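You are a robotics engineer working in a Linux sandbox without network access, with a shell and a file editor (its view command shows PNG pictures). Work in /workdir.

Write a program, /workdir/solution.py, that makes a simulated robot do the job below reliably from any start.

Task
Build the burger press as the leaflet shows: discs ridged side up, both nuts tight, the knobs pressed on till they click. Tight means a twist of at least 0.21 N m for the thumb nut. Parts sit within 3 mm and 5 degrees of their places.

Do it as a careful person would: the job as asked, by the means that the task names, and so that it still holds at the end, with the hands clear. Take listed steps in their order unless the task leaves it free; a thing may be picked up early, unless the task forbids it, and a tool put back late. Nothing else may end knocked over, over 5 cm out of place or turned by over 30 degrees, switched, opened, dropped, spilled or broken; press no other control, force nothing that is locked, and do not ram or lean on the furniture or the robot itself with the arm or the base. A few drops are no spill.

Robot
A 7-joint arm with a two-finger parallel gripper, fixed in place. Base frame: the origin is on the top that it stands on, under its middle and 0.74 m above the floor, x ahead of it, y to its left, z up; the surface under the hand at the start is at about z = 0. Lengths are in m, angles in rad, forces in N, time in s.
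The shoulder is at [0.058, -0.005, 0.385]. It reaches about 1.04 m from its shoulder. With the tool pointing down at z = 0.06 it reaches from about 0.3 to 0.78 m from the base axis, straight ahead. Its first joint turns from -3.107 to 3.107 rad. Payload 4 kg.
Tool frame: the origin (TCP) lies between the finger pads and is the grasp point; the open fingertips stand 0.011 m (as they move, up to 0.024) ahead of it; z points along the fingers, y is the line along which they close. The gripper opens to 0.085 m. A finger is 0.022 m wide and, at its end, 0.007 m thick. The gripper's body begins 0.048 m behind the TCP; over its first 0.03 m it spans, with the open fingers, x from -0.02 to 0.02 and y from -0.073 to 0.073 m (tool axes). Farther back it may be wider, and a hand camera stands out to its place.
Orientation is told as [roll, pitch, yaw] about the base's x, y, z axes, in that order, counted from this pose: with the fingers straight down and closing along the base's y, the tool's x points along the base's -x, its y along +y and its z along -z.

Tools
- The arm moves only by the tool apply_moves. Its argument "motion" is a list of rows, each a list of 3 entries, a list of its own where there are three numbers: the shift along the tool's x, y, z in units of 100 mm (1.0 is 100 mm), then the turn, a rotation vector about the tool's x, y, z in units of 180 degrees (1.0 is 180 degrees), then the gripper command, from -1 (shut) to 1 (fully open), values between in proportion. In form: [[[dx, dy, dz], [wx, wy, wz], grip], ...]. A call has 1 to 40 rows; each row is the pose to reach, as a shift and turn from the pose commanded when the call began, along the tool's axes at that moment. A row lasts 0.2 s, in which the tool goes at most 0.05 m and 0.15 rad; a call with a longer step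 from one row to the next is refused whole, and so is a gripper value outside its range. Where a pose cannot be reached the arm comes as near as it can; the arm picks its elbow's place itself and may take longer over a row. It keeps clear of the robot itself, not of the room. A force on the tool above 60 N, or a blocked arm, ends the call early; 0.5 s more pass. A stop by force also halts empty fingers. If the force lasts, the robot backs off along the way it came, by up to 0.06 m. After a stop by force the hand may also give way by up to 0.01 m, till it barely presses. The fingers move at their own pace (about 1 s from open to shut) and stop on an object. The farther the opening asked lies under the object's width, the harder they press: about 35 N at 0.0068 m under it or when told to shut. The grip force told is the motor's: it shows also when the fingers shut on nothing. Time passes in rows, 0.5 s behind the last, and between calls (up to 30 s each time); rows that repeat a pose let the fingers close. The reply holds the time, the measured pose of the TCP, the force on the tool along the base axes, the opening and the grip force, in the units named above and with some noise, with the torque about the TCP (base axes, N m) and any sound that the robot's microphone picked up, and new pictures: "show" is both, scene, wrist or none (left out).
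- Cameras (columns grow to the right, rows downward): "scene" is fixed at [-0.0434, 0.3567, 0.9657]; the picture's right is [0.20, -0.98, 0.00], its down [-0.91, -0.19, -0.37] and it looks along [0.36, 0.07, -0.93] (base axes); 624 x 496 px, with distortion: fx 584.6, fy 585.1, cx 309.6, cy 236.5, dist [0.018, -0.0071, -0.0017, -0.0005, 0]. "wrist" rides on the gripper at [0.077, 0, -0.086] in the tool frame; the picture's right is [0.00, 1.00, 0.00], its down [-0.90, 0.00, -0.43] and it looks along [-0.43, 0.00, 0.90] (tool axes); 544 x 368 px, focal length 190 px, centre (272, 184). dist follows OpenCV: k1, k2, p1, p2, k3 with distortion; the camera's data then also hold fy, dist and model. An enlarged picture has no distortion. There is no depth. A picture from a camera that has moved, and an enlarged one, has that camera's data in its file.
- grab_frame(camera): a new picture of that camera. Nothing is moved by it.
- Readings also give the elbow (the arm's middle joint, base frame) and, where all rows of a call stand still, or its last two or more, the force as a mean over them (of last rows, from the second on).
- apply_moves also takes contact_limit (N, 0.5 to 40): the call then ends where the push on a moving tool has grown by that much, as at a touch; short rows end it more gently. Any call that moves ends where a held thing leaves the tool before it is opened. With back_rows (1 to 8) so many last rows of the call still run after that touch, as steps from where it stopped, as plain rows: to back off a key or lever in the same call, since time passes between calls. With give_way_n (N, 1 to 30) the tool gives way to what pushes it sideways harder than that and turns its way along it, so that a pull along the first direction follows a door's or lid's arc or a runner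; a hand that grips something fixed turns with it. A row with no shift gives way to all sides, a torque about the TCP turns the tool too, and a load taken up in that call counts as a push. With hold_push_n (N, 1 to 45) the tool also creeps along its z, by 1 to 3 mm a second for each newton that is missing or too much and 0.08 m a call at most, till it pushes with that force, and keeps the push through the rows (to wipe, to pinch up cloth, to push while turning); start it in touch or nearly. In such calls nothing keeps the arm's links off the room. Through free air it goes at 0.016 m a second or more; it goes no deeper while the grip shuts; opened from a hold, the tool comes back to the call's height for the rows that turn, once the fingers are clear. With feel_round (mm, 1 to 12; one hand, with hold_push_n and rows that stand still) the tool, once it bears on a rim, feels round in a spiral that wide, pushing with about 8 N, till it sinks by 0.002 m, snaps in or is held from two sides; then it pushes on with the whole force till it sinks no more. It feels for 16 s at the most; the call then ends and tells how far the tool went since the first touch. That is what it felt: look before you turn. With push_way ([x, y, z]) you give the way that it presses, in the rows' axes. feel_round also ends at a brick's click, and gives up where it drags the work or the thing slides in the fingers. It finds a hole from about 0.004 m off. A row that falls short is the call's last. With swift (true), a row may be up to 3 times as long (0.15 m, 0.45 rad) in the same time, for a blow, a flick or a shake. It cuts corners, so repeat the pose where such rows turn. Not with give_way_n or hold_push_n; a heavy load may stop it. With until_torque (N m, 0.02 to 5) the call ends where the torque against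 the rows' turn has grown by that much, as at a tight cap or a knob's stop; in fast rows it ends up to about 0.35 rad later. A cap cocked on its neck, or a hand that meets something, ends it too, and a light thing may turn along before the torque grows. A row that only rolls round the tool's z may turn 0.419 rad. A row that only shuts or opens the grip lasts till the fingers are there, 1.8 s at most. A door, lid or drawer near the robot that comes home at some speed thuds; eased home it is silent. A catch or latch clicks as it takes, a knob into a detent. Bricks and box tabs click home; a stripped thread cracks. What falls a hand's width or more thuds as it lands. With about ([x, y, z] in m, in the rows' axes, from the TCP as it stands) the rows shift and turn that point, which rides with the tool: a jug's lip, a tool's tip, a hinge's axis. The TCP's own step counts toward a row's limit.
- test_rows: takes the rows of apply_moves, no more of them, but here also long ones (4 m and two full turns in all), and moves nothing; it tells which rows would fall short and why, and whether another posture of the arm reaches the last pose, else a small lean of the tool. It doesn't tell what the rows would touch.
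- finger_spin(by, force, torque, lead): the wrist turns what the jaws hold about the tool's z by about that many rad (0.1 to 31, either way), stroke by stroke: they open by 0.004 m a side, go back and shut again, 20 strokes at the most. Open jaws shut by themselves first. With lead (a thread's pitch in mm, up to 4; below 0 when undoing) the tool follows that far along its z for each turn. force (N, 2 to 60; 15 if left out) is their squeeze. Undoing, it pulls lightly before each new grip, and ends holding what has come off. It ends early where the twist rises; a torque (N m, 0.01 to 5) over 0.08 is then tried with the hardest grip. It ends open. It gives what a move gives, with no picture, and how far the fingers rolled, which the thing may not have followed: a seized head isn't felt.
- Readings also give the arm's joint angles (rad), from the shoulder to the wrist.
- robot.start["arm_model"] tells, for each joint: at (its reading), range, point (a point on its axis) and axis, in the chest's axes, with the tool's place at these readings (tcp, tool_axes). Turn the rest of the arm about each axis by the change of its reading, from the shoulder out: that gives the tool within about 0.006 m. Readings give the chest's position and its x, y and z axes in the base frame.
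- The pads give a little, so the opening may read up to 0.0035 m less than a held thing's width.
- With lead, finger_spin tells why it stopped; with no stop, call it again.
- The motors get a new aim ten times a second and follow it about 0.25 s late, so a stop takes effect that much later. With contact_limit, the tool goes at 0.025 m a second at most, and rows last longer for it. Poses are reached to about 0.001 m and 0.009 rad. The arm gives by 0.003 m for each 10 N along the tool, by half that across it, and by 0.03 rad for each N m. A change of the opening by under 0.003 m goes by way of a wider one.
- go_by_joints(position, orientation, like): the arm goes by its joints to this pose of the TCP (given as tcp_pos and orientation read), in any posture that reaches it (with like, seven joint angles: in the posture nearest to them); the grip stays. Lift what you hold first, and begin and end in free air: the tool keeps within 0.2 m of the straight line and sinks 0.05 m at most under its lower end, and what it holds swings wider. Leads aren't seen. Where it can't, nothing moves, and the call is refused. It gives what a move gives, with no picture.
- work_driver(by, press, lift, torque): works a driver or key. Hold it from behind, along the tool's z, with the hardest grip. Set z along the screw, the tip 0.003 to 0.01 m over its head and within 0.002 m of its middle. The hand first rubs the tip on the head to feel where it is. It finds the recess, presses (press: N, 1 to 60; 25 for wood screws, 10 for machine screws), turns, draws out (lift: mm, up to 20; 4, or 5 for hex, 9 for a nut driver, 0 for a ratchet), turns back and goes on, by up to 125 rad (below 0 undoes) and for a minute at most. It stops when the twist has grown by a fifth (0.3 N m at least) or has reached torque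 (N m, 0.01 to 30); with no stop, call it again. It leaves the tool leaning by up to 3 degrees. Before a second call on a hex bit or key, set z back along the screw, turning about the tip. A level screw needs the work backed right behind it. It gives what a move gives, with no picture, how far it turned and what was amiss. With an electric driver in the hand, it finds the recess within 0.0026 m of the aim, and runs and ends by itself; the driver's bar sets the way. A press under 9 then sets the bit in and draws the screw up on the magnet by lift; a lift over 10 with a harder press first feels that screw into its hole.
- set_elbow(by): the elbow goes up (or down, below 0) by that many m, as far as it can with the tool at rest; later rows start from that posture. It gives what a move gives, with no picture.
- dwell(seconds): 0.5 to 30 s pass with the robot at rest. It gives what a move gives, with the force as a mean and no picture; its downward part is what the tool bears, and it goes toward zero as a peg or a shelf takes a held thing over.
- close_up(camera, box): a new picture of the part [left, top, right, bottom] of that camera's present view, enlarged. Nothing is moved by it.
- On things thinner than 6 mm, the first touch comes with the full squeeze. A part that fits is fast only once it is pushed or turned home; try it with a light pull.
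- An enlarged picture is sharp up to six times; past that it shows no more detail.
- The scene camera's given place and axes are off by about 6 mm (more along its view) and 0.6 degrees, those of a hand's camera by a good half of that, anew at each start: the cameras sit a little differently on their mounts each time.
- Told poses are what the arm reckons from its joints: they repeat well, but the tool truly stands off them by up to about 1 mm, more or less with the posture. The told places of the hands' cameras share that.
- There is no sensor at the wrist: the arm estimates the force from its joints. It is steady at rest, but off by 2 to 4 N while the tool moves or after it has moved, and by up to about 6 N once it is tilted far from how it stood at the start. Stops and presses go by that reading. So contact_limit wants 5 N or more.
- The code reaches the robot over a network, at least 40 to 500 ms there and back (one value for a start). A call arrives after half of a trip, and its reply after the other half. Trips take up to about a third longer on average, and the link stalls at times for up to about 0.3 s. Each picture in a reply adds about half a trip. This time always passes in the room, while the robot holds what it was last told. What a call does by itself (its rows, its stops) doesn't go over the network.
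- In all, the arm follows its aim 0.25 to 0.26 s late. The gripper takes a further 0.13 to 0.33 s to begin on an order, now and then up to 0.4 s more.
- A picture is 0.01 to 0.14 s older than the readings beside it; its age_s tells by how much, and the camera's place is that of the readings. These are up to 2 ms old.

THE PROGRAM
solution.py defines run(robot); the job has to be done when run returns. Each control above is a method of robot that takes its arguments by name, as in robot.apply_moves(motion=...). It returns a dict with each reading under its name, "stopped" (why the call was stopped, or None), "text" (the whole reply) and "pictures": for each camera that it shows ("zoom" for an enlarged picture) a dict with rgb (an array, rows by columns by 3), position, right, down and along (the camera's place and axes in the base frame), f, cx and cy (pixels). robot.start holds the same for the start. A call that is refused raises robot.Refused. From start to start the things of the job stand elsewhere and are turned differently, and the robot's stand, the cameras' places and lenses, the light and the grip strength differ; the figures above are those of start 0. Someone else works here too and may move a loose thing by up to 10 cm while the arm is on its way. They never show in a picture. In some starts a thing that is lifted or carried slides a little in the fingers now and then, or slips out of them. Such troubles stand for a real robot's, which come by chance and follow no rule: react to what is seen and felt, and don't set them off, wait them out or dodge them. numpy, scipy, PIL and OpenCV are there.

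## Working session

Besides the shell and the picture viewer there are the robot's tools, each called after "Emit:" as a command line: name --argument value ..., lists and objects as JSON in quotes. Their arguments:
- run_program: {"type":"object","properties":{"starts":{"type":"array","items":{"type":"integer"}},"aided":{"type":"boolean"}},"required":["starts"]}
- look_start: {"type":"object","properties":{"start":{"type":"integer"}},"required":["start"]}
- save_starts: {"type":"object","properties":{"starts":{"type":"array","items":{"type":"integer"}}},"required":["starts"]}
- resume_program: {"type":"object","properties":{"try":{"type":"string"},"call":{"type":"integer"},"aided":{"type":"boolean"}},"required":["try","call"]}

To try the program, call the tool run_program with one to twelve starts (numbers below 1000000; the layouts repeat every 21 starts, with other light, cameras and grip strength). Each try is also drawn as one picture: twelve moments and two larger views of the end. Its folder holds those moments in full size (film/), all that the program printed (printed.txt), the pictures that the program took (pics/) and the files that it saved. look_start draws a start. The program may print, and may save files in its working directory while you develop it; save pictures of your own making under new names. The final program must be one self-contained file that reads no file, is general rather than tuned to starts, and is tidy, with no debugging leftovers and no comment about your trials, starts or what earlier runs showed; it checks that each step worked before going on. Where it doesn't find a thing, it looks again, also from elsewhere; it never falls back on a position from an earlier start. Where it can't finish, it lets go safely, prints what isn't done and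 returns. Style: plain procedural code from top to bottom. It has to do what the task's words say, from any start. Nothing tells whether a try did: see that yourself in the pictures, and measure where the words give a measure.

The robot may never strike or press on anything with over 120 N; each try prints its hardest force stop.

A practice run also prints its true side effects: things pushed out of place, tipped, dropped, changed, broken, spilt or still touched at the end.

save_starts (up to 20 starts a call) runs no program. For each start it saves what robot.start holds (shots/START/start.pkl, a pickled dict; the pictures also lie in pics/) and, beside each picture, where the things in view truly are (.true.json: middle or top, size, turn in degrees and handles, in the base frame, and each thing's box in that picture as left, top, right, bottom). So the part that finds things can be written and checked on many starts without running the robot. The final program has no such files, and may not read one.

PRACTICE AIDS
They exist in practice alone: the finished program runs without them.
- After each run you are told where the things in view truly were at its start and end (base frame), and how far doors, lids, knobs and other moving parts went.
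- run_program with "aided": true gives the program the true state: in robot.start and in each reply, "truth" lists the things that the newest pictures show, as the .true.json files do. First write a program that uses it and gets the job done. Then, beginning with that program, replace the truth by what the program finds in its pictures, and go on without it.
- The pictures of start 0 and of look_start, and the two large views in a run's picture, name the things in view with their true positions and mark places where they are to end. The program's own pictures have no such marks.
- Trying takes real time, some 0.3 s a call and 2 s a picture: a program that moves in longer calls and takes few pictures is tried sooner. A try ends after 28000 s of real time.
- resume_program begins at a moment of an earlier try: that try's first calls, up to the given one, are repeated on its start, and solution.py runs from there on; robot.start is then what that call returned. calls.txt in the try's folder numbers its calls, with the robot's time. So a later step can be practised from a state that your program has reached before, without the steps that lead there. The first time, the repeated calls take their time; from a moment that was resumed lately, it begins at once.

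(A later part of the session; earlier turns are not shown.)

```bash
cd /workdir; tail -n +131 survey.txt | sed -e 's/sz=\[[^]]*\]//' -e 's/  */ /g' | grep -v -e 'pump' | cut -c1-90 | grep -v -e 'tilt=0 ' ; echo; grep -e base -e leaflet survey.txt | sed -e 's/sz=\[[^]]*\]//' -e 's/  */ /g' | cut -c1-60; awk '{print $1,$2}' survey.txt | sort | uniq -c | grep -v ==; grep -o 'sz=\[[^]]*\]' survey.txt | sort | uniq -c
```

```text
== 8 [0.4589, -0.1843, 0.3538] [0.0, 0.0, 0.0] cam [0.2489 0.4527 1.1155] [ 0.1839 -0.2386
 mould ring [0.908, 0.334, 0.024] r=0.97 yaw=36.0 tilt=12 z=[-0.001, 0.048] sw 
 press bridge [0.268, -0.171, 0.011] r=0.32 yaw=-47.0 tilt=8 z=[0.0, 0.022] sw 
== 9 [0.4311, -0.2249, 0.2637] [0.0, 0.0, 0.0] cam [-0.4087 0.0607 1.1919] [ 0.6056 -0.040
 press bridge [0.609, -0.088, 0.022] r=0.62 yaw=-44.0 tilt=8 z=[0.0, 0.044] sw 
 press punch [0.215, 0.349, 0.054] r=0.41 yaw=-40.0 tilt=12 z=[-0.001, 0.109] sw 
 punch knob [0.548, -0.352, 0.017] r=0.65 yaw=-39.0 tilt=90 z=[-0.002, 0.036] sw 
== 10 [0.4679, 0.2437, 0.354] [0.0, 0.0, 0.0] cam [0.6956 1.4013 1.2619] [-0.1527 -0.7486 
 press bridge [0.157, -0.251, 0.017] r=0.30 yaw=8.0 tilt=6 z=[0.0, 0.034] sw 
 spacer sleeve [0.216, 0.024, 0.01] r=0.22 yaw=-155.0 tilt=90 z=[-0.004, 0.025] sw 
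== 11 [0.5249, -0.2142, 0.3121] [0.0, -0.002, 0.0] cam [0.3122 0.3601 0.9974] [ 0.1568 -0.
== 12 [0.5232, -0.1972, 0.3168] [0.0, 0.0, -0.002] cam [ 0.2627 -0.3053 1.0552] [ 0.1737 0
 punch knob [0.714, -0.459, 0.015] r=0.85 yaw=34.0 tilt=180 z=[0.0, 0.03] sw 
== 13 [0.4377, 0.1889, 0.3255] [0.0, 0.0, 0.0] cam [0.3257 0.6693 0.8466] [ 0.1391 -0.685 
 press bridge [0.225, -0.327, 0.022] r=0.40 yaw=27.0 tilt=8 z=[0.0, 0.043] sw 
 thumb nut [0.148, -0.072, 0.012] r=0.16 yaw=89.0 tilt=32 z=[-0.006, 0.03] sw 
== 14 [0.1878, 0.5128, 0.2543] [0.0, 0.0, 0.0] cam [0.4021 0.0282 1.0846] [ 0.0236 0.2305 
 mould ring [0.24, 0.183, 0.023] r=0.30 yaw=33.0 tilt=10 z=[-0.002, 0.048] sw 
 press bridge [0.628, 0.389, 0.023] r=0.74 yaw=177.0 tilt=4 z=[0.008, 0.038] sw 
 ridged disc [0.017, 0.426, 0.011] r=0.43 yaw=-90.0 tilt=10 z=[0.0, 0.021] sw 
 thumb nut [0.542, 0.172, 0.013] r=0.57 yaw=162.0 tilt=44 z=[-0.006, 0.031] sw 
== 15 [0.3436, 0.2569, 0.3397] [0.0, 0.0, -0.002] cam [ 0.6378 -0.013 1.0607] [-0.1233 0.2
 press punch [0.242, 0.393, 0.055] r=0.46 yaw=109.0 tilt=19 z=[-0.003, 0.113] sw 
 thumb nut [0.82, 0.148, 0.014] r=0.83 yaw=-149.0 tilt=90 z=[-0.004, 0.032] sw 
== 16 [0.5437, -0.0022, 0.2463] [0.0, -0.002, 0.0] cam [0.1871 0.1775 1.157 ] [ 0.2053 -0.
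 press bridge [0.258, -0.355, 0.014] r=0.44 yaw=-135.0 tilt=33 z=[0.0, 0.029] sw 
 spacer sleeve [0.347, -0.097, 0.01] r=0.36 yaw=115.0 tilt=90 z=[-0.004, 0.025] sw 
== 17 [0.403, 0.3025, 0.2697] [0.002, -0.002, 0.002] cam [ 0.9396 -0.1709 0.8151] [-0.5479
 ridged disc [0.029, 0.291, 0.013] r=0.29 yaw=-139.0 tilt=15 z=[-0.003, 0.028] sw 
 ridged disc [0.249, 0.295, 0.01] r=0.39 yaw=172.0 tilt=9 z=[-0.001, 0.021] sw 
 spacer sleeve [0.504, 0.23, 0.01] r=0.55 yaw=85.0 tilt=90 z=[-0.004, 0.025] sw 
 thumb nut [0.55, 0.162, 0.013] r=0.57 yaw=2.0 tilt=44 z=[-0.008, 0.033] sw 
== 18 [0.3327, 0.3169, 0.3475] [0.0, 0.0, 0.002] cam [0.3542 0.3471 1.1437] [ 0.0282 -0.20
 press bridge [0.28, -0.317, 0.021] r=0.42 yaw=24.0 tilt=8 z=[0.0, 0.043] sw 
== 19 [0.3045, 0.3444, 0.3396] [0.0, -0.002, 0.005] cam [0.5151 0.4581 1.033 ] [-0.0496 -0
 press punch [0.762, 0.351, 0.054] r=0.84 yaw=73.0 tilt=13 z=[-0.003, 0.111] sw 
 press punch [0.847, 0.272, 0.054] r=0.89 yaw=38.0 tilt=11 z=[-0.001, 0.109] sw 
== 20 [0.4876, -0.2397, 0.3289] [0.0, 0.0, 0.0] cam [ 0.1341 -0.3368 1.0813] [ 0.2776 0.26
 press bridge [0.772, -0.256, 0.017] r=0.81 yaw=-32.0 tilt=5 z=[0.0, 0.034] sw 
 punch knob [0.715, -0.319, 0.015] r=0.78 yaw=-148.0 tilt=65 z=[-0.012, 0.043] sw 

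 press base [0.252, 0.51, 0.051] r=0.57 yaw=-90.0 tilt=0 z=[
 press base [0.449, -0.036, 0.051] r=0.45 yaw=-124.0 tilt=0 
 press leaflet [0.634, 0.167, 0.133] r=0.66 yaw=-45.0 tilt=0
 press base [0.39, -0.033, 0.051] r=0.39 yaw=-50.0 tilt=0 z=
 press leaflet [0.585, 0.203, 0.133] r=0.62 yaw=-45.0 tilt=0
 press base [0.284, 0.22, 0.051] r=0.36 yaw=-94.0 tilt=0 z=[
 press leaflet [0.557, 0.23, 0.133] r=0.60 yaw=-90.0 tilt=0 
 press base [0.34, 0.252, 0.051] r=0.42 yaw=0.0 tilt=0 z=[0.
 press leaflet [0.32, 0.557, 0.133] r=0.64 yaw=0.0 tilt=0 z=
 press base [0.386, 0.274, 0.051] r=0.47 yaw=88.0 tilt=0 z=[
 press leaflet [0.327, 0.561, 0.133] r=0.65 yaw=0.0 tilt=0 z
 press base [0.326, 0.129, 0.051] r=0.35 yaw=90.0 tilt=0 z=[
 press leaflet [0.35, 0.554, 0.133] r=0.66 yaw=2.0 tilt=0 z=
 press base [0.4, -0.039, 0.051] r=0.40 yaw=-48.0 tilt=0 z=[
 press leaflet [0.593, 0.194, 0.133] r=0.62 yaw=-46.0 tilt=0
 press base [0.539, 0.182, 0.051] r=0.57 yaw=-135.0 tilt=0 z
 press leaflet [0.768, -0.019, 0.133] r=0.77 yaw=-135.0 tilt
 press base [0.379, -0.035, 0.051] r=0.38 yaw=-49.0 tilt=0 z
 press base [0.304, 0.162, 0.051] r=0.34 yaw=138.0 tilt=0 z=
 press base [0.381, 0.035, 0.051] r=0.38 yaw=-136.0 tilt=0 z
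 press leaflet [0.627, -0.173, 0.133] r=0.65 yaw=-134.0 tilt
 press base [0.365, -0.096, 0.051] r=0.38 yaw=170.0 tilt=0 z
 press leaflet [0.62, 0.167, 0.133] r=0.64 yaw=-45.0 tilt=0 
 press base [0.391, 0.027, 0.051] r=0.39 yaw=-132.0 tilt=0 z
 press base [0.365, 0.27, 0.051] r=0.45 yaw=-90.0 tilt=0 z=[
 press leaflet [0.383, 0.566, 0.133] r=0.68 yaw=1.0 tilt=0 z
 press base [0.385, 0.262, 0.051] r=0.47 yaw=-7.0 tilt=0 z=[
 press leaflet [0.37, 0.557, 0.133] r=0.67 yaw=0.0 tilt=0 z=
 press base [0.394, 0.036, 0.051] r=0.40 yaw=-143.0 tilt=0 z
 press leaflet [0.627, -0.16, 0.133] r=0.65 yaw=-135.0 tilt=
 press base [0.403, 0.17, 0.051] r=0.44 yaw=98.0 tilt=0 z=[0
 press leaflet [0.389, 0.562, 0.133] r=0.68 yaw=0.0 tilt=0 z
 press base [0.316, 0.076, 0.051] r=0.33 yaw=-53.0 tilt=0 z=
 press base [0.384, 0.175, 0.051] r=0.42 yaw=-44.0 tilt=0 z=
 press base [0.378, -0.031, 0.051] r=0.38 yaw=-45.0 tilt=0 z
      7 mould board
     41 mould ring
     21 press base
     21 press bridge
     14 press leaflet
      8 press parts
     40 press punch
      4 pump stand
     41 punch knob
     42 ridged disc
     42 spacer sleeve
     42 thumb nut
     42 sz=[0.022, 0.022, 0.048]
     42 sz=[0.029, 0.029, 0.018]
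     41 sz=[0.034, 0.034, 0.03]
     42 sz=[0.053, 0.053, 0.012]
     40 sz=[0.053, 0.053, 0.1]
     41 sz=[0.059, 0.059, 0.036]
      4 sz=[0.14, 0.2, 0.1]
      7 sz=[0.19, 0.27, 0.008]
     21 sz=[0.232, 0.034, 0.012]
     21 sz=[0.24, 0.1, 0.102]
      8 sz=[0.26, 0.26, 0.018]
     14 sz=[0.42, 0.193, 0.265]
```

View /workdir/v/m0.jpg

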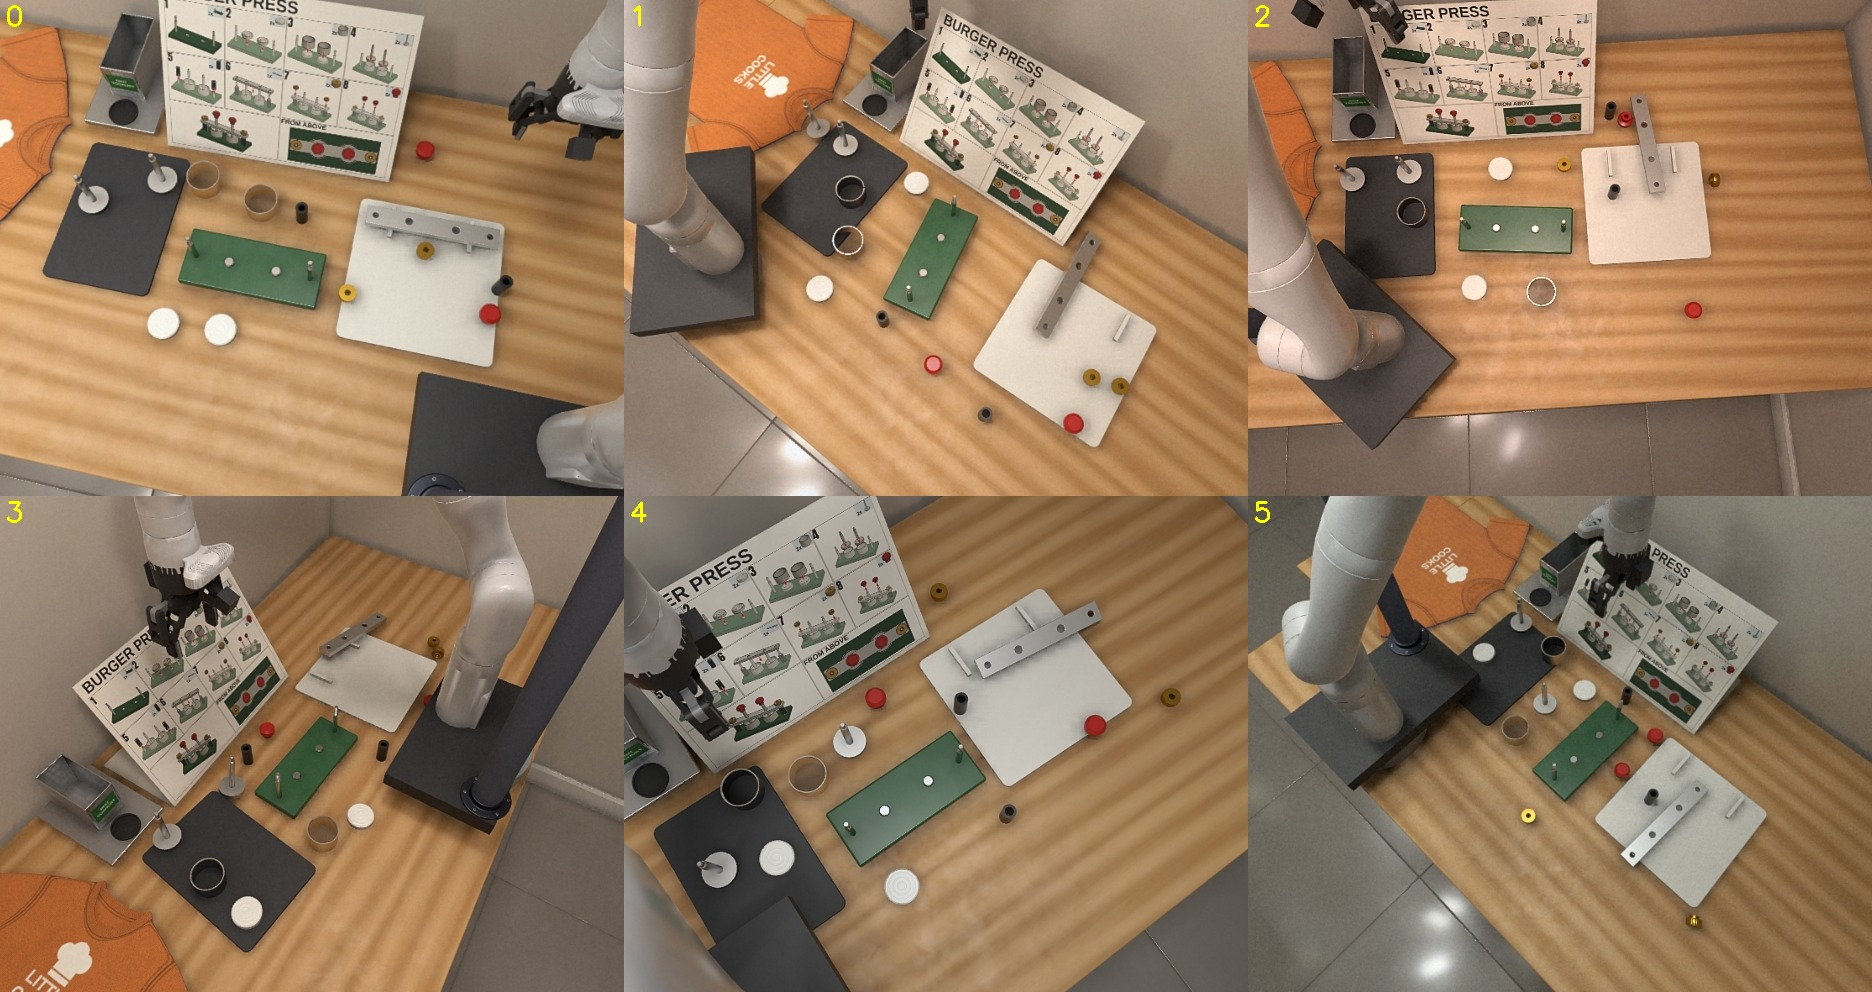

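View /workdir/v/m1.jpg

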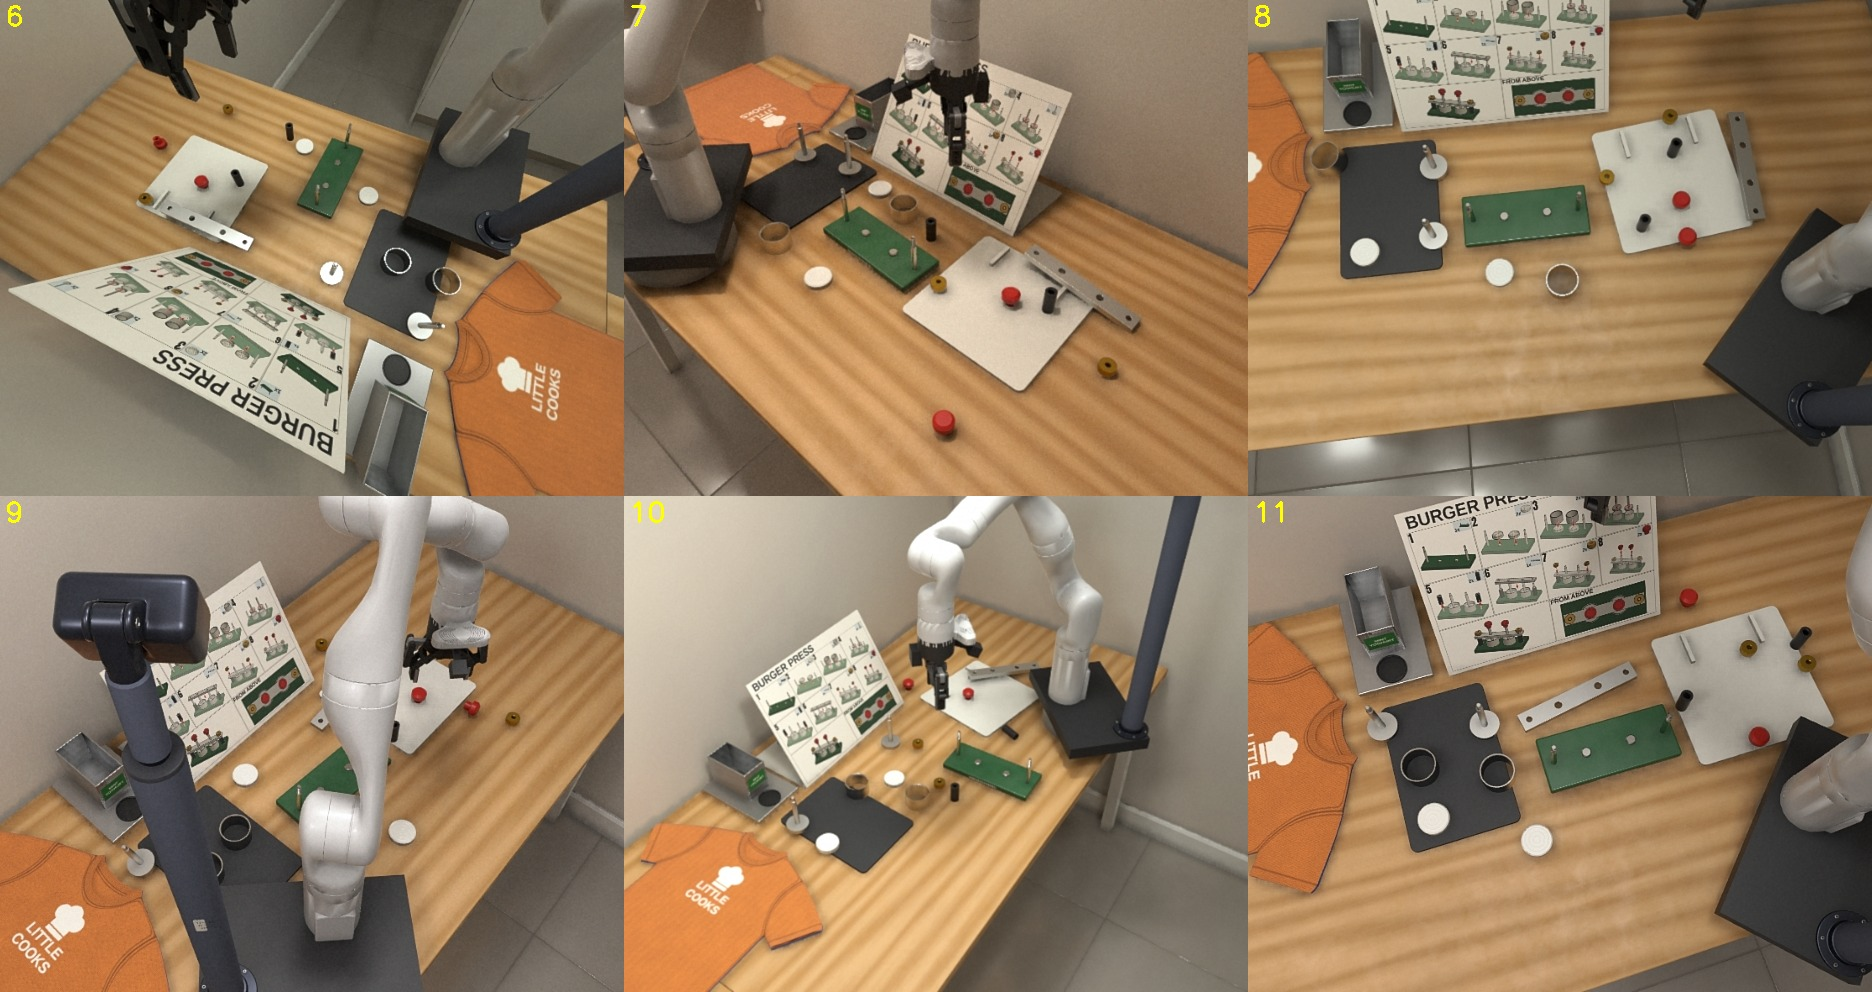

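View /workdir/v/m2.jpg

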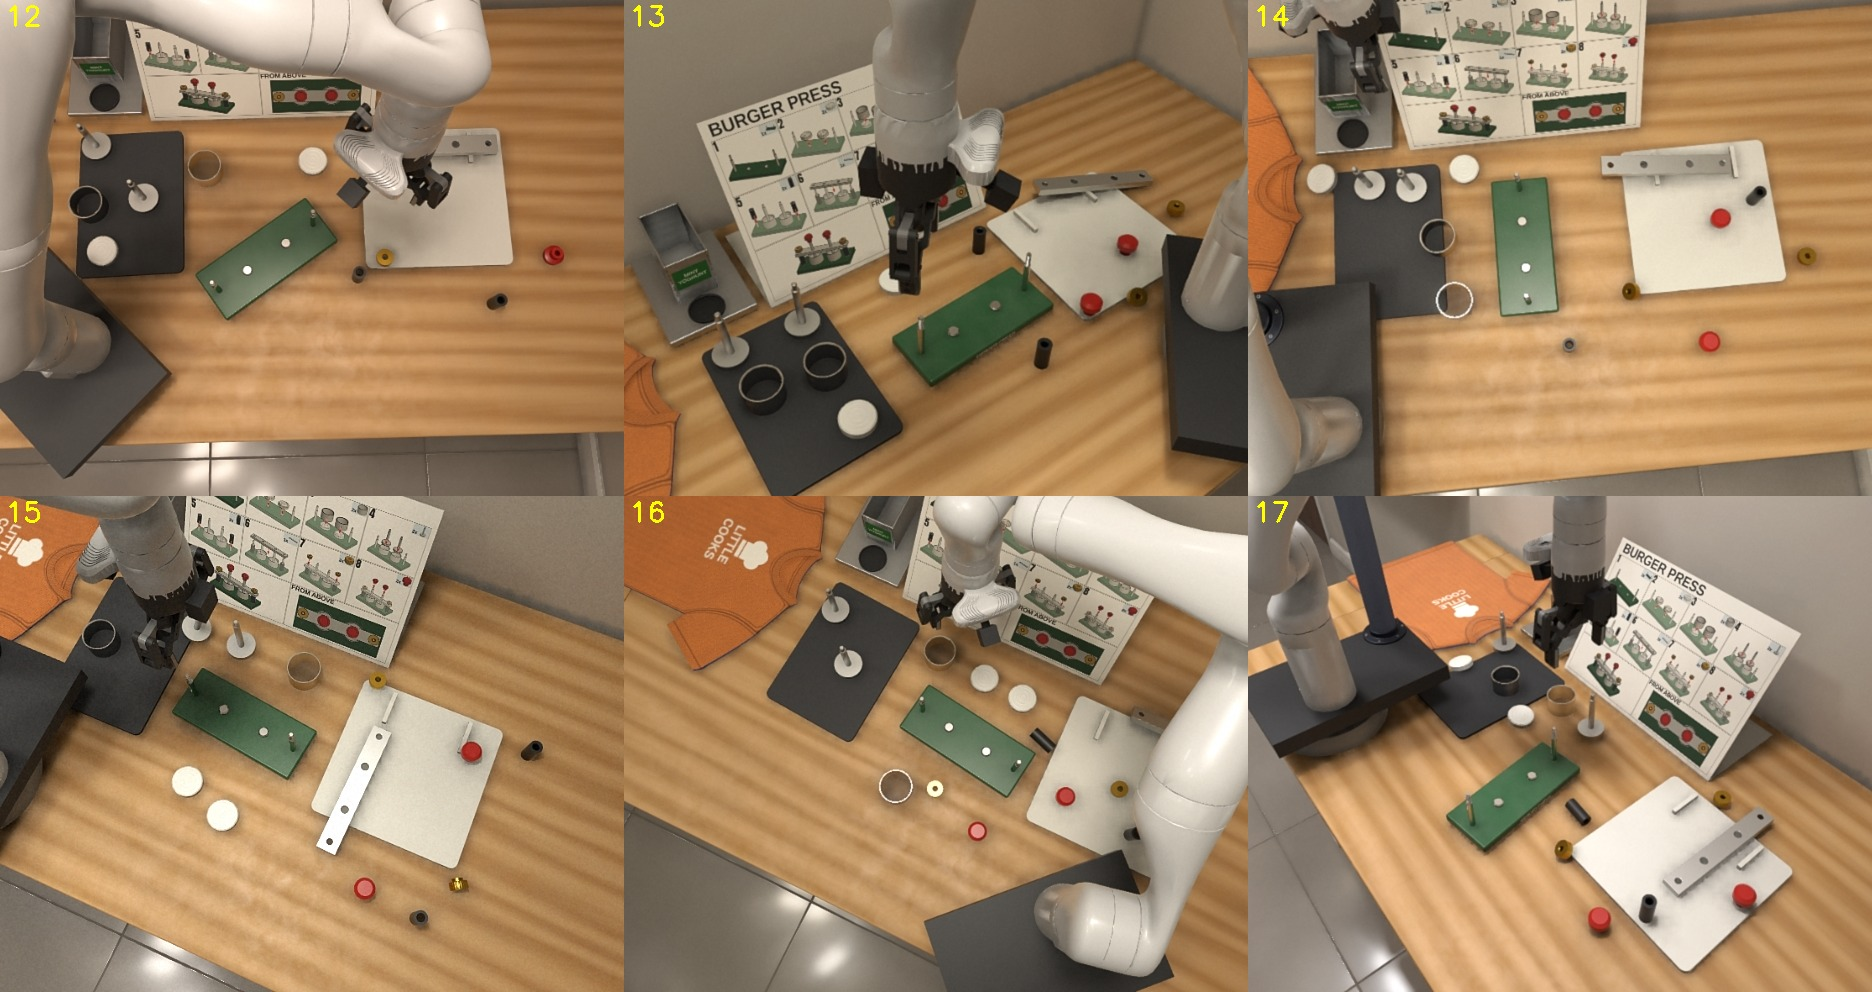

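View /workdir/v/m3.jpg

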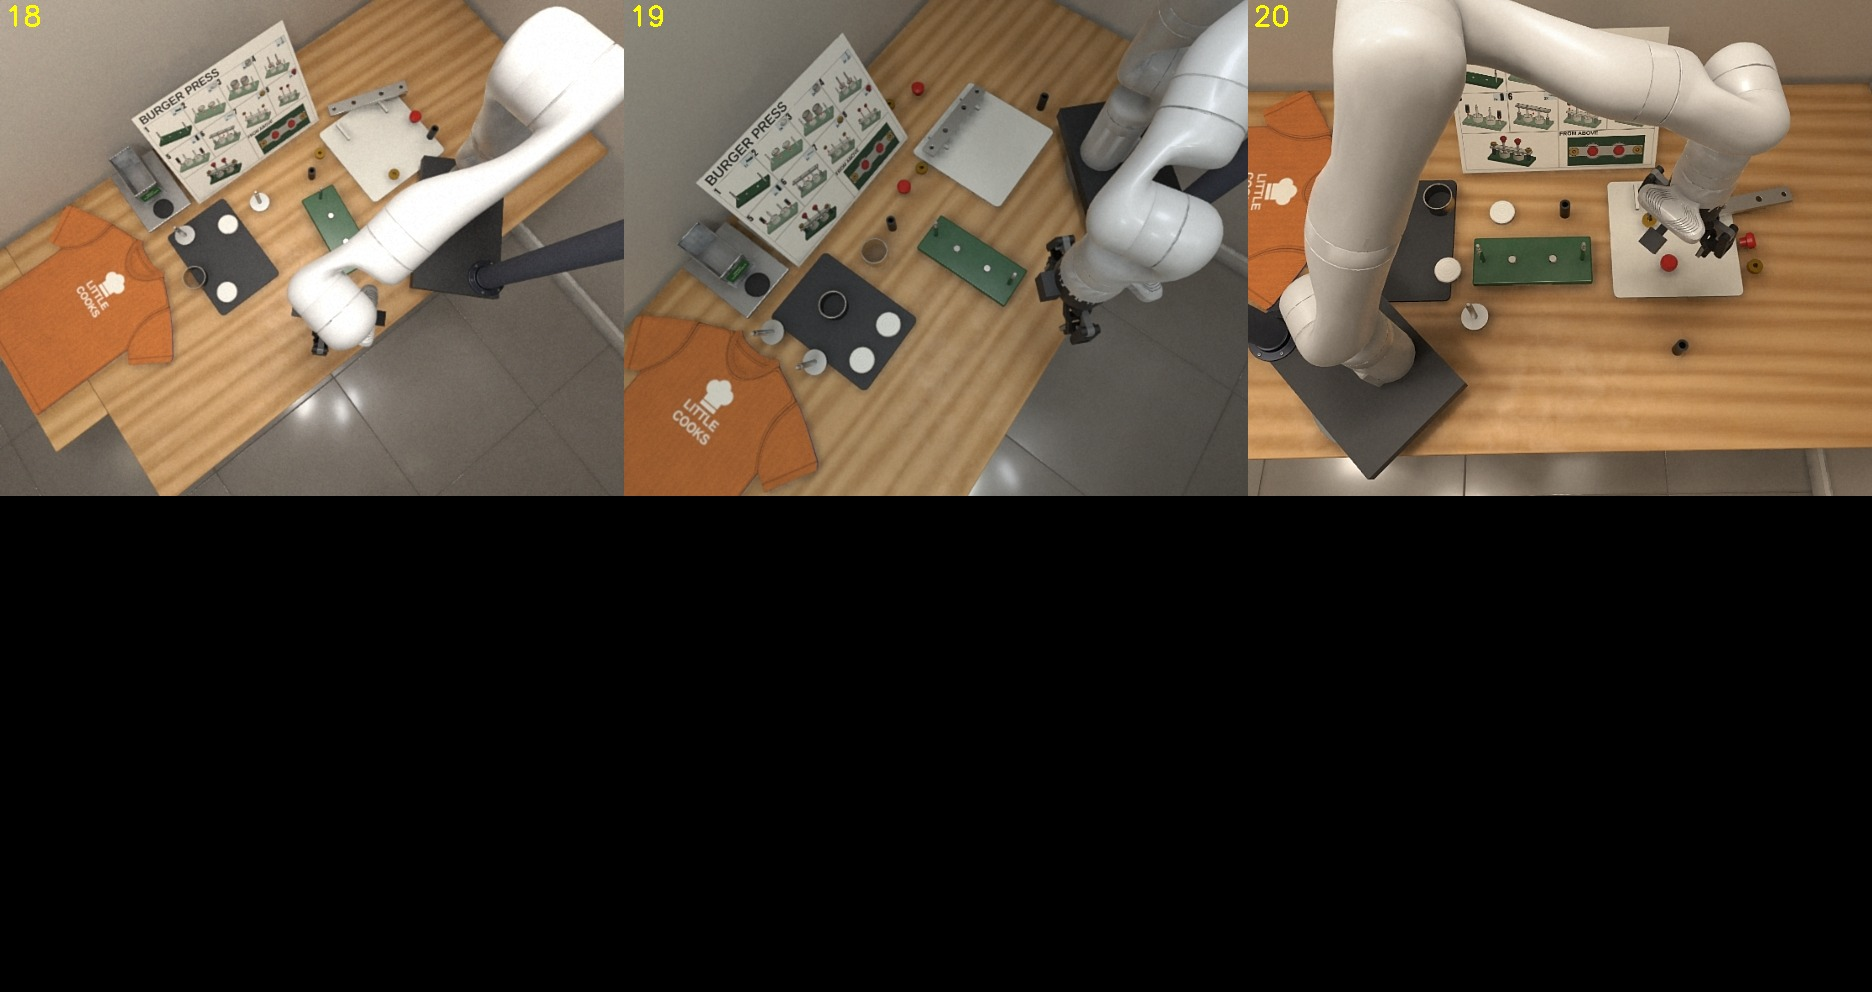

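```bash
cd /workdir; cat > solution.py <<'E'
import numpy as np, time
def run(robot):
    for box in ([120,60,260,170],[210,60,350,170],[60,130,200,240],[60,190,200,300],[170,130,310,240],[300,90,500,240],[190,220,380,370],[50,240,260,420]):
        t=time.time()
        r=robot.close_up(camera='scene',box=box)
        p=r['pictures']['zoom']
        print(time.time()-t,{a:(b if a!='rgb' else b.shape) for a,b in p.items()})
    print(r['text'], r.keys())
    print(dir(robot))
E
```

```text
(no output)
```

Emit:
run_program --starts '[4]' --aided true

```text
start 4: the program ran to its end; ended at 4 s after 8 calls; force stops 0; side effects: none; picture: runs/004_start4/film.png
truly, at the start (base frame, m): press base middle [0.34, 0.252, 0.051], turned 0.0 degrees; ridged disc middle [0.257, 0.143, 0.006], turned -125.0 degrees; mould ring middle [0.232, 0.366, 0.018], turned 7.0 degrees; press punch middle [0.316, 0.38, 0.05], turned -1.0 degrees; spacer sleeve middle [0.495, 0.324, 0.032], turned -38.0 degrees; ridged disc middle [0.125, 0.287, 0.014], turned -25.0 degrees; mould ring middle [0.137, 0.405, 0.026], turned 128.0 degrees; press punch middle [0.045, 0.321, 0.058], turned -95.0 degrees; spacer sleeve middle [0.452, 0.138, 0.024], turned -91.0 degrees; press bridge middle [0.673, 0.345, 0.02], turned 173.0 degrees; thumb nut middle [0.79, 0.14, 0.009], turned 3.0 degrees; punch knob middle [0.651, 0.172, 0.023], turned 81.0 degrees; thumb nut middle [0.589, 0.518, 0.009], turned 130.0 degrees; punch knob middle [0.39, 0.415, 0.015], turned -1.0 degrees; press leaflet middle [0.32, 0.557, 0.133], turned 0.0 degrees; mould board middle [0.08, 0.302, 0.004], turned 0.0 degrees
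truly, at the end (base frame, m): press base middle [0.34, 0.252, 0.051], turned 0.0 degrees; ridged disc middle [0.257, 0.143, 0.006], turned -125.0 degrees; mould ring middle [0.232, 0.366, 0.018], turned 7.0 degrees; press punch middle [0.316, 0.38, 0.05], turned -1.0 degrees; spacer sleeve middle [0.495, 0.324, 0.032], turned -38.0 degrees; ridged disc middle [0.125, 0.287, 0.014], turned -25.0 degrees; mould ring middle [0.137, 0.405, 0.026], turned 128.0 degrees; press punch middle [0.045, 0.321, 0.058], turned -95.0 degrees; spacer sleeve middle [0.452, 0.138, 0.024], turned -91.0 degrees; press bridge middle [0.673, 0.345, 0.02], turned 173.0 degrees; thumb nut middle [0.79, 0.14, 0.009], turned 3.0 degrees; punch knob middle [0.651, 0.172, 0.023], turned 81.0 degrees; thumb nut middle [0.589, 0.518, 0.009], turned 130.0 degrees; punch knob middle [0.39, 0.415, 0.015], turned -1.0 degrees; press leaflet middle [0.32, 0.557, 0.133], turned 0.0 degrees; mould board middle [0.08, 0.302, 0.004], turned 0.0 degrees
 array([0.2524, 0.0563, 1.0322]), 'right': array([ 0.8181, -0.5751,  0.    ]), 'down': array([-0.5501, -0.7824, -0.2919]), 'along': array([ 0.1679,  0.2388, -0.9564]), 'f': 2914.9, 'cx': 443.7, 'cy': 788.8, 'age_s': 0.049, 'rgb': (497, 624, 3)}
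1.3940644264221191 {'position': array([0.2524, 0.0563, 1.0322]), 'right': array([ 0.8181, -0.5751,  0.    ]), 'down': array([-0.5501, -0.7824, -0.2919]), 'along': array([ 0.1679,  0.2388, -0.9564]), 'f': 2923.6, 'cx': 1113.6, 'cy': 477.5, 'age_s': 0.036, 'rgb': (497, 624, 3)}
1.345984697341919 {'position': array([0.2524, 0.0563, 1.0322]), 'right': array([ 0.8181, -0.5751,  0.    ]), 'down': array([-0.5501, -0.7824, -0.2919]), 'along': array([ 0.1679,  0.2388, -0.9564]), 'f': 2925.4, 'cx': 1114.3, 'cy': 209.9, 'age_s': 0.022, 'rgb': (497, 624, 3)}
1.349118709564209 {'position': array([0.2524, 0.0563, 1.0322]), 'right': array([ 0.8181, -0.5751,  0.    ]), 'down': array([-0.5501, -0.7824, -0.2919]), 'along': array([ 0.1679,  0.2388, -0.9564]), 'f': 2914.9, 'cx': 622.1, 'cy': 477.6, 'age_s': 0.032, 'rgb': (497, 624, 3)}
1.231642723083496 {'position': array([0.2524, 0.0563, 1.0322]), 'right': array([ 0.8181, -0.5751,  0.    ]), 'down': array([-0.5501, -0.7824, -0.2919]), 'along': array([ 0.1679,  0.2388, -0.9564]), 'f': 2039.8, 'cx': 30.0, 'cy': 470.8, 'age_s': 0.042, 'rgb': (497, 624, 3)}
1.294001579284668 {'position': array([0.2524, 0.0563, 1.0322]), 'right': array([ 0.8181, -0.5751,  0.    ]), 'down': array([-0.5501, -0.7824, -0.2919]), 'along': array([ 0.1679,  0.2388, -0.9564]), 'f': 2146.9, 'cx': 392.6, 'cy': 56.0, 'age_s': 0.042, 'rgb': (497, 624, 3)}
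1.5541822910308838 {'position': array([0.2524, 0.0563, 1.0322]), 'right': array([ 0.8181, -0.5751,  0.    ]), 'down': array([-0.5501, -0.7824, -0.2919]), 'along': array([ 0.1679,  0.2388, -0.9564]), 'f': 1803.5, 'cx': 737.6, 'cy': -9.8, 'age_s': 0.039, 'rgb': (497, 624, 3)}
2.76 times; it has an f, cx and cy of its own dict_keys(['stopped', 'text', '2.76 times; it has an f, cx and cy of its own', 'truth', 'pictures'])
['Refused', '__class__', '__delattr__', '__dict__', '__dir__', '__doc__', '__eq__', '__firstlineno__', '__format__', '__ge__', '__getattr__', '__getattribute__', '__getstate__', '__gt__', '__hash__', '__init__', '__init_subclass__', '__le__', '__lt__', '__module__', '__ne__', '__new__', '__reduce__', '__reduce_ex__', '__repr__', '__setattr__', '__sizeof__', '__static_attributes__', '__str__', '__subclasshook__', '__weakref__', '_answer', '_n', 'start']
```

```bash
cd /workdir; ls runs/004_start4 runs/004_start4/pics; cat > mont.py <<'E'
import sys,cv2,numpy as np
def mont(files,out,cols=3,w=None):
    ims=[cv2.imread(f) if isinstance(f,str) else f for f in files]
    W=w or max(i.shape[1] for i in ims)
    if w: ims=[cv2.resize(i,(w,int(i.shape[0]*w/i.shape[1])),interpolation=cv2.INTER_AREA) for i in ims]
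    H=max(i.shape[0] for i in ims)
    ims=[np.pad(i,((0,H-i.shape[0]),(0,W-i.shape[1]),(0,0))) for i in ims]
    while len(ims)%cols: ims.append(ims[0]*0)
    cv2.imwrite(out,np.vstack([np.hstack(ims[i:i+cols]) for i in range(0,len(ims),cols)]),[1,92])
if __name__=='__main__':
    mont(sys.argv[4:],sys.argv[1],int(sys.argv[2]),int(sys.argv[3]) or None)
E
python3 mont.py v/a.jpg 3 0 $(ls runs/004_start4/pics/*zoom*.png | head -5) $(ls runs/004_start4/pics/*zoom*.png | tail -1)
```

```text
runs/004_start4:
calls.txt
film
film.png
pics
printed.txt
solution.py

runs/004_start4/pics:
000_scene.json
000_scene.png
000_wrist.json
000_wrist.png
001_zoom.json
001_zoom.png
002_zoom.json
002_zoom.png
003_zoom.json
003_zoom.png
004_zoom.json
004_zoom.png
005_zoom.json
005_zoom.png
006_zoom.json
006_zoom.png
007_zoom.json
007_zoom.png
008_zoom.json
008_zoom.png
```

View /workdir/v/a.jpg

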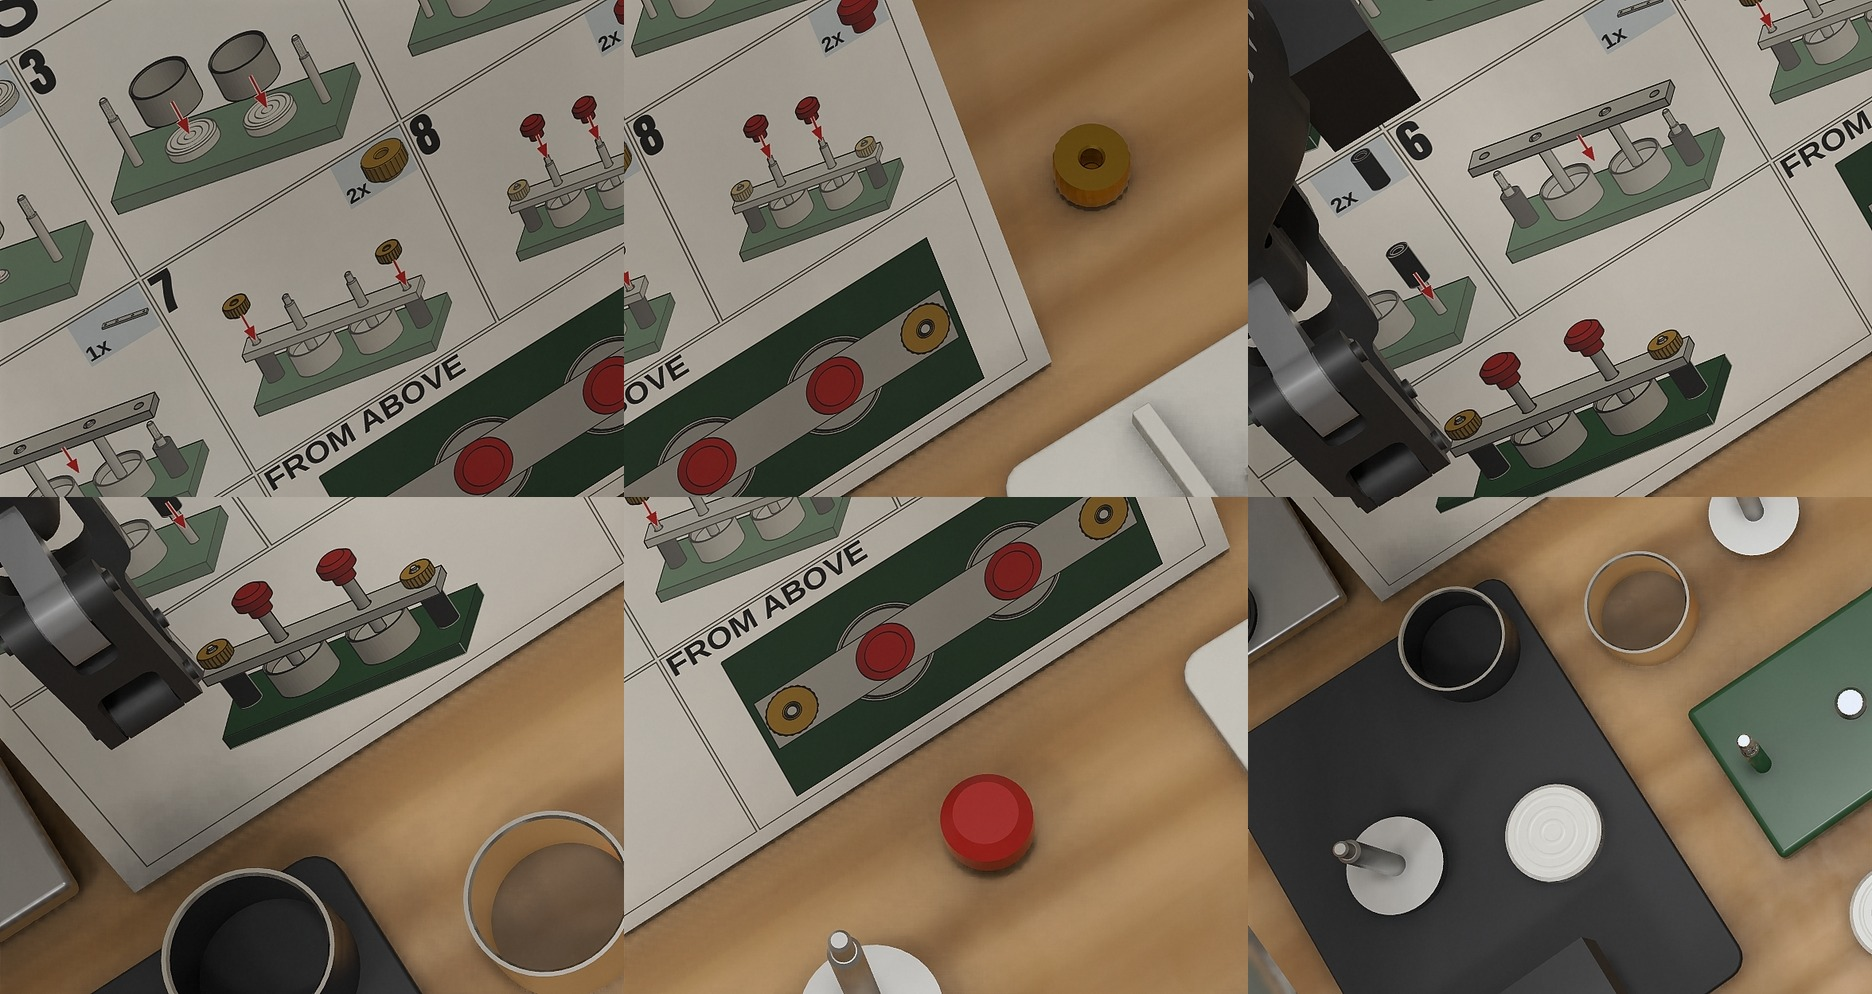

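```bash
cd /workdir; grep -A18 '== 11 ' survey.txt | sed -e 's/sz=\[[^]]*\]//' -e 's/  */ /g' | cut -c1-70; python3 -c "import torch" ; python3 -c "import mujoco"; python3 -c "import matplotlib"; python3 -c "import numba"; which gcc g++; free -g; df -h . | tail -1
mkdir -p x; cat > x/lib0.py <<'E'
import numpy as np, time, pickle
from scipy.spatial.transform import Rotation as Rot
R0=np.diag([-1.,1,-1])
S={}
def rot(r): return Rot.from_euler('xyz',r['orientation']).as_matrix()@R0
def ori(yaw,pitch=0,roll=0): return Rot.from_euler('xyz',[roll,pitch,yaw]).as_matrix()@R0
def init(robot):
    S['robot']=robot; S['r']=robot.start; S['p']=np.array(robot.start['tcp_pos']); S['R']=rot(robot.start); S['g']=1 if robot.start['grasp_force']<2 else -1
def short(r):
    return ' '.join(f"{k[:7]}={r.get(k)}" for k in ('time_s','tcp_pos','orientation','contact_force','wrist_torque','width','grasp_force','joint angles','stopped'))+str({k:v for k,v in r.items() if k not in ('time_s','tcp_pos','orientation','contact_force','wrist_torque','width','grasp_force','joint angles','stopped','text','truth','pictures','elbow','chest position','chest axes')})
def took(r,p=None,R=None):
    S['r']=r
    if r['stopped'] or p is None: S['p']=np.array(r['tcp_pos']); S['R']=rot(r)
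    else: S['p']=np.array(p,float); S['R']=R
    print(short(r))
    return r
def move(p=None,R=None,g=None,step=0.04,hold=0,**kw):
    p=S['p'] if p is None else np.array(p,float); R=S['R'] if R is None else R
    if g is not None: S['g']=g
    d=S['R'].T@(p-S['p']); w=Rot.from_matrix(S['R'].T@R).as_rotvec()
    n=int(max(1,np.ceil(np.linalg.norm(d)/step),np.ceil(np.linalg.norm(w)/0.13)))
    rows=[[list(d*i/n*10),list(w*i/n/np.pi),S['g']] for i in range(1,n+1)]
    rows+=[rows[-1]]*hold
    return took(S['robot'].apply_moves(motion=rows,**kw),p,R)
def joints(p,R,like=None):
    e=Rot.from_matrix(R@R0).as_euler('xyz')
    kw={} if like is None else {'like':list(like)}
    return took(S['robot'].go_by_joints(position=list(map(float,p)),orientation=list(e),**kw),p,R)
def proj(c,P):
    d=np.array(P)-c['position']; z=d@c['along']
    return np.stack([c['cx']+c['f']*(d@c['right'])/z,c['cy']+c['f']*(d@c['down'])/z],-1)
def wcam():
    R=rot(S['r']); return dict(position=np.array(S['r']['tcp_pos'])+R@[0.077,0,-0.086],right=R@[0,1,0],down=R@[-0.903,0,-0.429],along=R@[-0.429,0,0.903],f=190.2,cx=272,cy=184)
def zoom(cam,P,k=6):
    c=wcam() if cam=='wrist' else S['robot'].start['pictures']['scene']
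    W,H=(544,368) if cam=='wrist' else (624,496)
    u,v=proj(c,P); w,h=W/k,H/k
    l=np.clip(u-w/2,0,W-w); t=np.clip(v-h/2,0,H-h)
    return S['robot'].close_up(camera=cam,box=[int(l),int(t),int(l+w),int(t+h)])
def gw(w): return w/0.085*2-1
E
cat > x/e1.py <<'E'
def run(robot):
    init(robot)
    T=robot.start['truth']
    print(type(T), str(T)[:300])
    if isinstance(T,dict): T=T.get('things') or T['scene']
    if isinstance(T,dict): T=T['things']
    c=robot.start['pictures']['scene']
    for name,dz in (('ridged disc',0.02),('mould ring',0.025),('press punch',0.03),('spacer sleeve',0.03),('thumb nut',0.02),('punch knob',0.022),('press bridge',0.02)):
        t=min([t for t in T if t['name']==name],key=lambda t:abs(np.hypot(*t['centre'][:2])-0.42))
        P=np.array(t['centre']); az=np.arctan2(P[1],P[0]); yaw=az+np.pi
        if name=='press bridge':
            yaw=np.radians(t['yaw'])
        print('##',name,P)
        joints([P[0],P[1],0.33],ori(yaw),[az,0.5,0,1.5,0,1.1,0])
        move(P+[0,0,0.08],g=gw(min(0.085,t['size'][1]+0.02)))
        zoom('wrist',P,3)
        move(P+[0,0,dz],contact_limit=10)
        move(g=-1)
        move([P[0],P[1],0.33],show='wrist')
        Q=np.array([0.42,0.22,0.6])
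        for R in (ori(0.3+np.pi,np.pi/2),ori(0.3+np.pi,np.pi*0.9)):
            joints(Q,R,[0.4,0.5,0,1.5,0,-0.5,0])
            zoom('scene',Q+R[:,2]*dz,{'press punch':3.2,'press bridge':2}.get(name,6))
            if name=='ridged disc': zoom('scene',Q-R[:,2]*0.08,1.2)
        if name=='ridged disc':
            R=ori(0.3+np.pi,np.pi/2)@Rot.from_euler('z',np.pi/2).as_matrix()
            joints(Q,R,[0.4,0.5,0,1.5,0,-0.5,0]); zoom('scene',Q-R[:,2]*0.08,1.2)
        joints([P[0],P[1],0.33],ori(yaw),[az,0.5,0,1.5,0,1.1,0])
        move(P+[0,0,dz+0.02])
        r=move(P+[0,0,dz-0.01],contact_limit=7); print(r['text'])
        move(g=gw(min(0.085,t['size'][1]+0.02)))
        move([P[0],P[1],0.33])
E
cat x/lib0.py x/e1.py > solution.py
```

```text
== 11 [0.5249, -0.2142, 0.3121] [0.0, -0.002, 0.0] cam [0.3122 0.3601 
 mould ring [0.527, 0.169, 0.026] r=0.55 yaw=-154.0 tilt=0 z=[0.008, 0
 mould ring [0.649, 0.222, 0.026] r=0.69 yaw=-135.0 tilt=0 z=[0.008, 0
 press base [0.381, 0.035, 0.051] r=0.38 yaw=-136.0 tilt=0 z=[0.0, 0.1
 press bridge [0.474, -0.03, 0.006] r=0.47 yaw=-124.0 tilt=0 z=[0.0, 0
 press leaflet [0.627, -0.173, 0.133] r=0.65 yaw=-134.0 tilt=0 z=[0.0,
 press parts board [0.223, -0.195, 0.009] r=0.30 yaw=-135.0 tilt=0 z=[
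 press punch [0.594, 0.1, 0.058] r=0.60 yaw=-169.0 tilt=0 z=[0.008, 0.
 press punch [0.751, 0.188, 0.058] r=0.77 yaw=138.0 tilt=0 z=[0.008, 0
 punch knob [0.156, -0.1, 0.023] r=0.19 yaw=-84.0 tilt=0 z=[0.008, 0.0
 punch knob [0.377, -0.307, 0.015] r=0.49 yaw=-70.0 tilt=0 z=[0.0, 0.0
 ridged disc [0.416, 0.236, 0.006] r=0.48 yaw=-120.0 tilt=0 z=[0.0, 0.
 ridged disc [0.586, 0.286, 0.014] r=0.65 yaw=-135.0 tilt=0 z=[0.008, 
 spacer sleeve [0.159, -0.314, 0.032] r=0.35 yaw=43.0 tilt=0 z=[0.008,
 spacer sleeve [0.299, -0.1, 0.032] r=0.32 yaw=70.0 tilt=0 z=[0.008, 0
 thumb nut [0.129, -0.279, 0.017] r=0.31 yaw=151.0 tilt=0 z=[0.008, 0.
 thumb nut [0.236, -0.258, 0.017] r=0.35 yaw=169.0 tilt=0 z=[0.008, 0.
== 12 [0.5232, -0.1972, 0.3168] [0.0, 0.0, -0.002] cam [ 0.2627 -0.305
 mould ring [0.214, 0.199, 0.026] r=0.29 yaw=-73.0 tilt=0 z=[0.008, 0.
               total        used        free      shared  buff/cache   available
Mem:               3           0           3           0           0           3
Swap:              0           0           0
/dev/vda        252G  1.4G   80G   2% /
Traceback (most recent call last):
  File "<string>", line 1, in <module>
    import torch
ModuleNotFoundError: No module named 'torch'
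Traceback (most recent call last):
  File "<string>", line 1, in <module>
    import matplotlib
ModuleNotFoundError: No module named 'matplotlib'
Traceback (most recent call last):
  File "<string>", line 1, in <module>
    import numba
ModuleNotFoundError: No module named 'numba'
which: no gcc in (/usr/local/sbin:/usr/local/bin:/usr/sbin:/usr/bin:/sbin:/bin)
which: no g++ in (/usr/local/sbin:/usr/local/bin:/usr/sbin:/usr/bin:/sbin:/bin)
```

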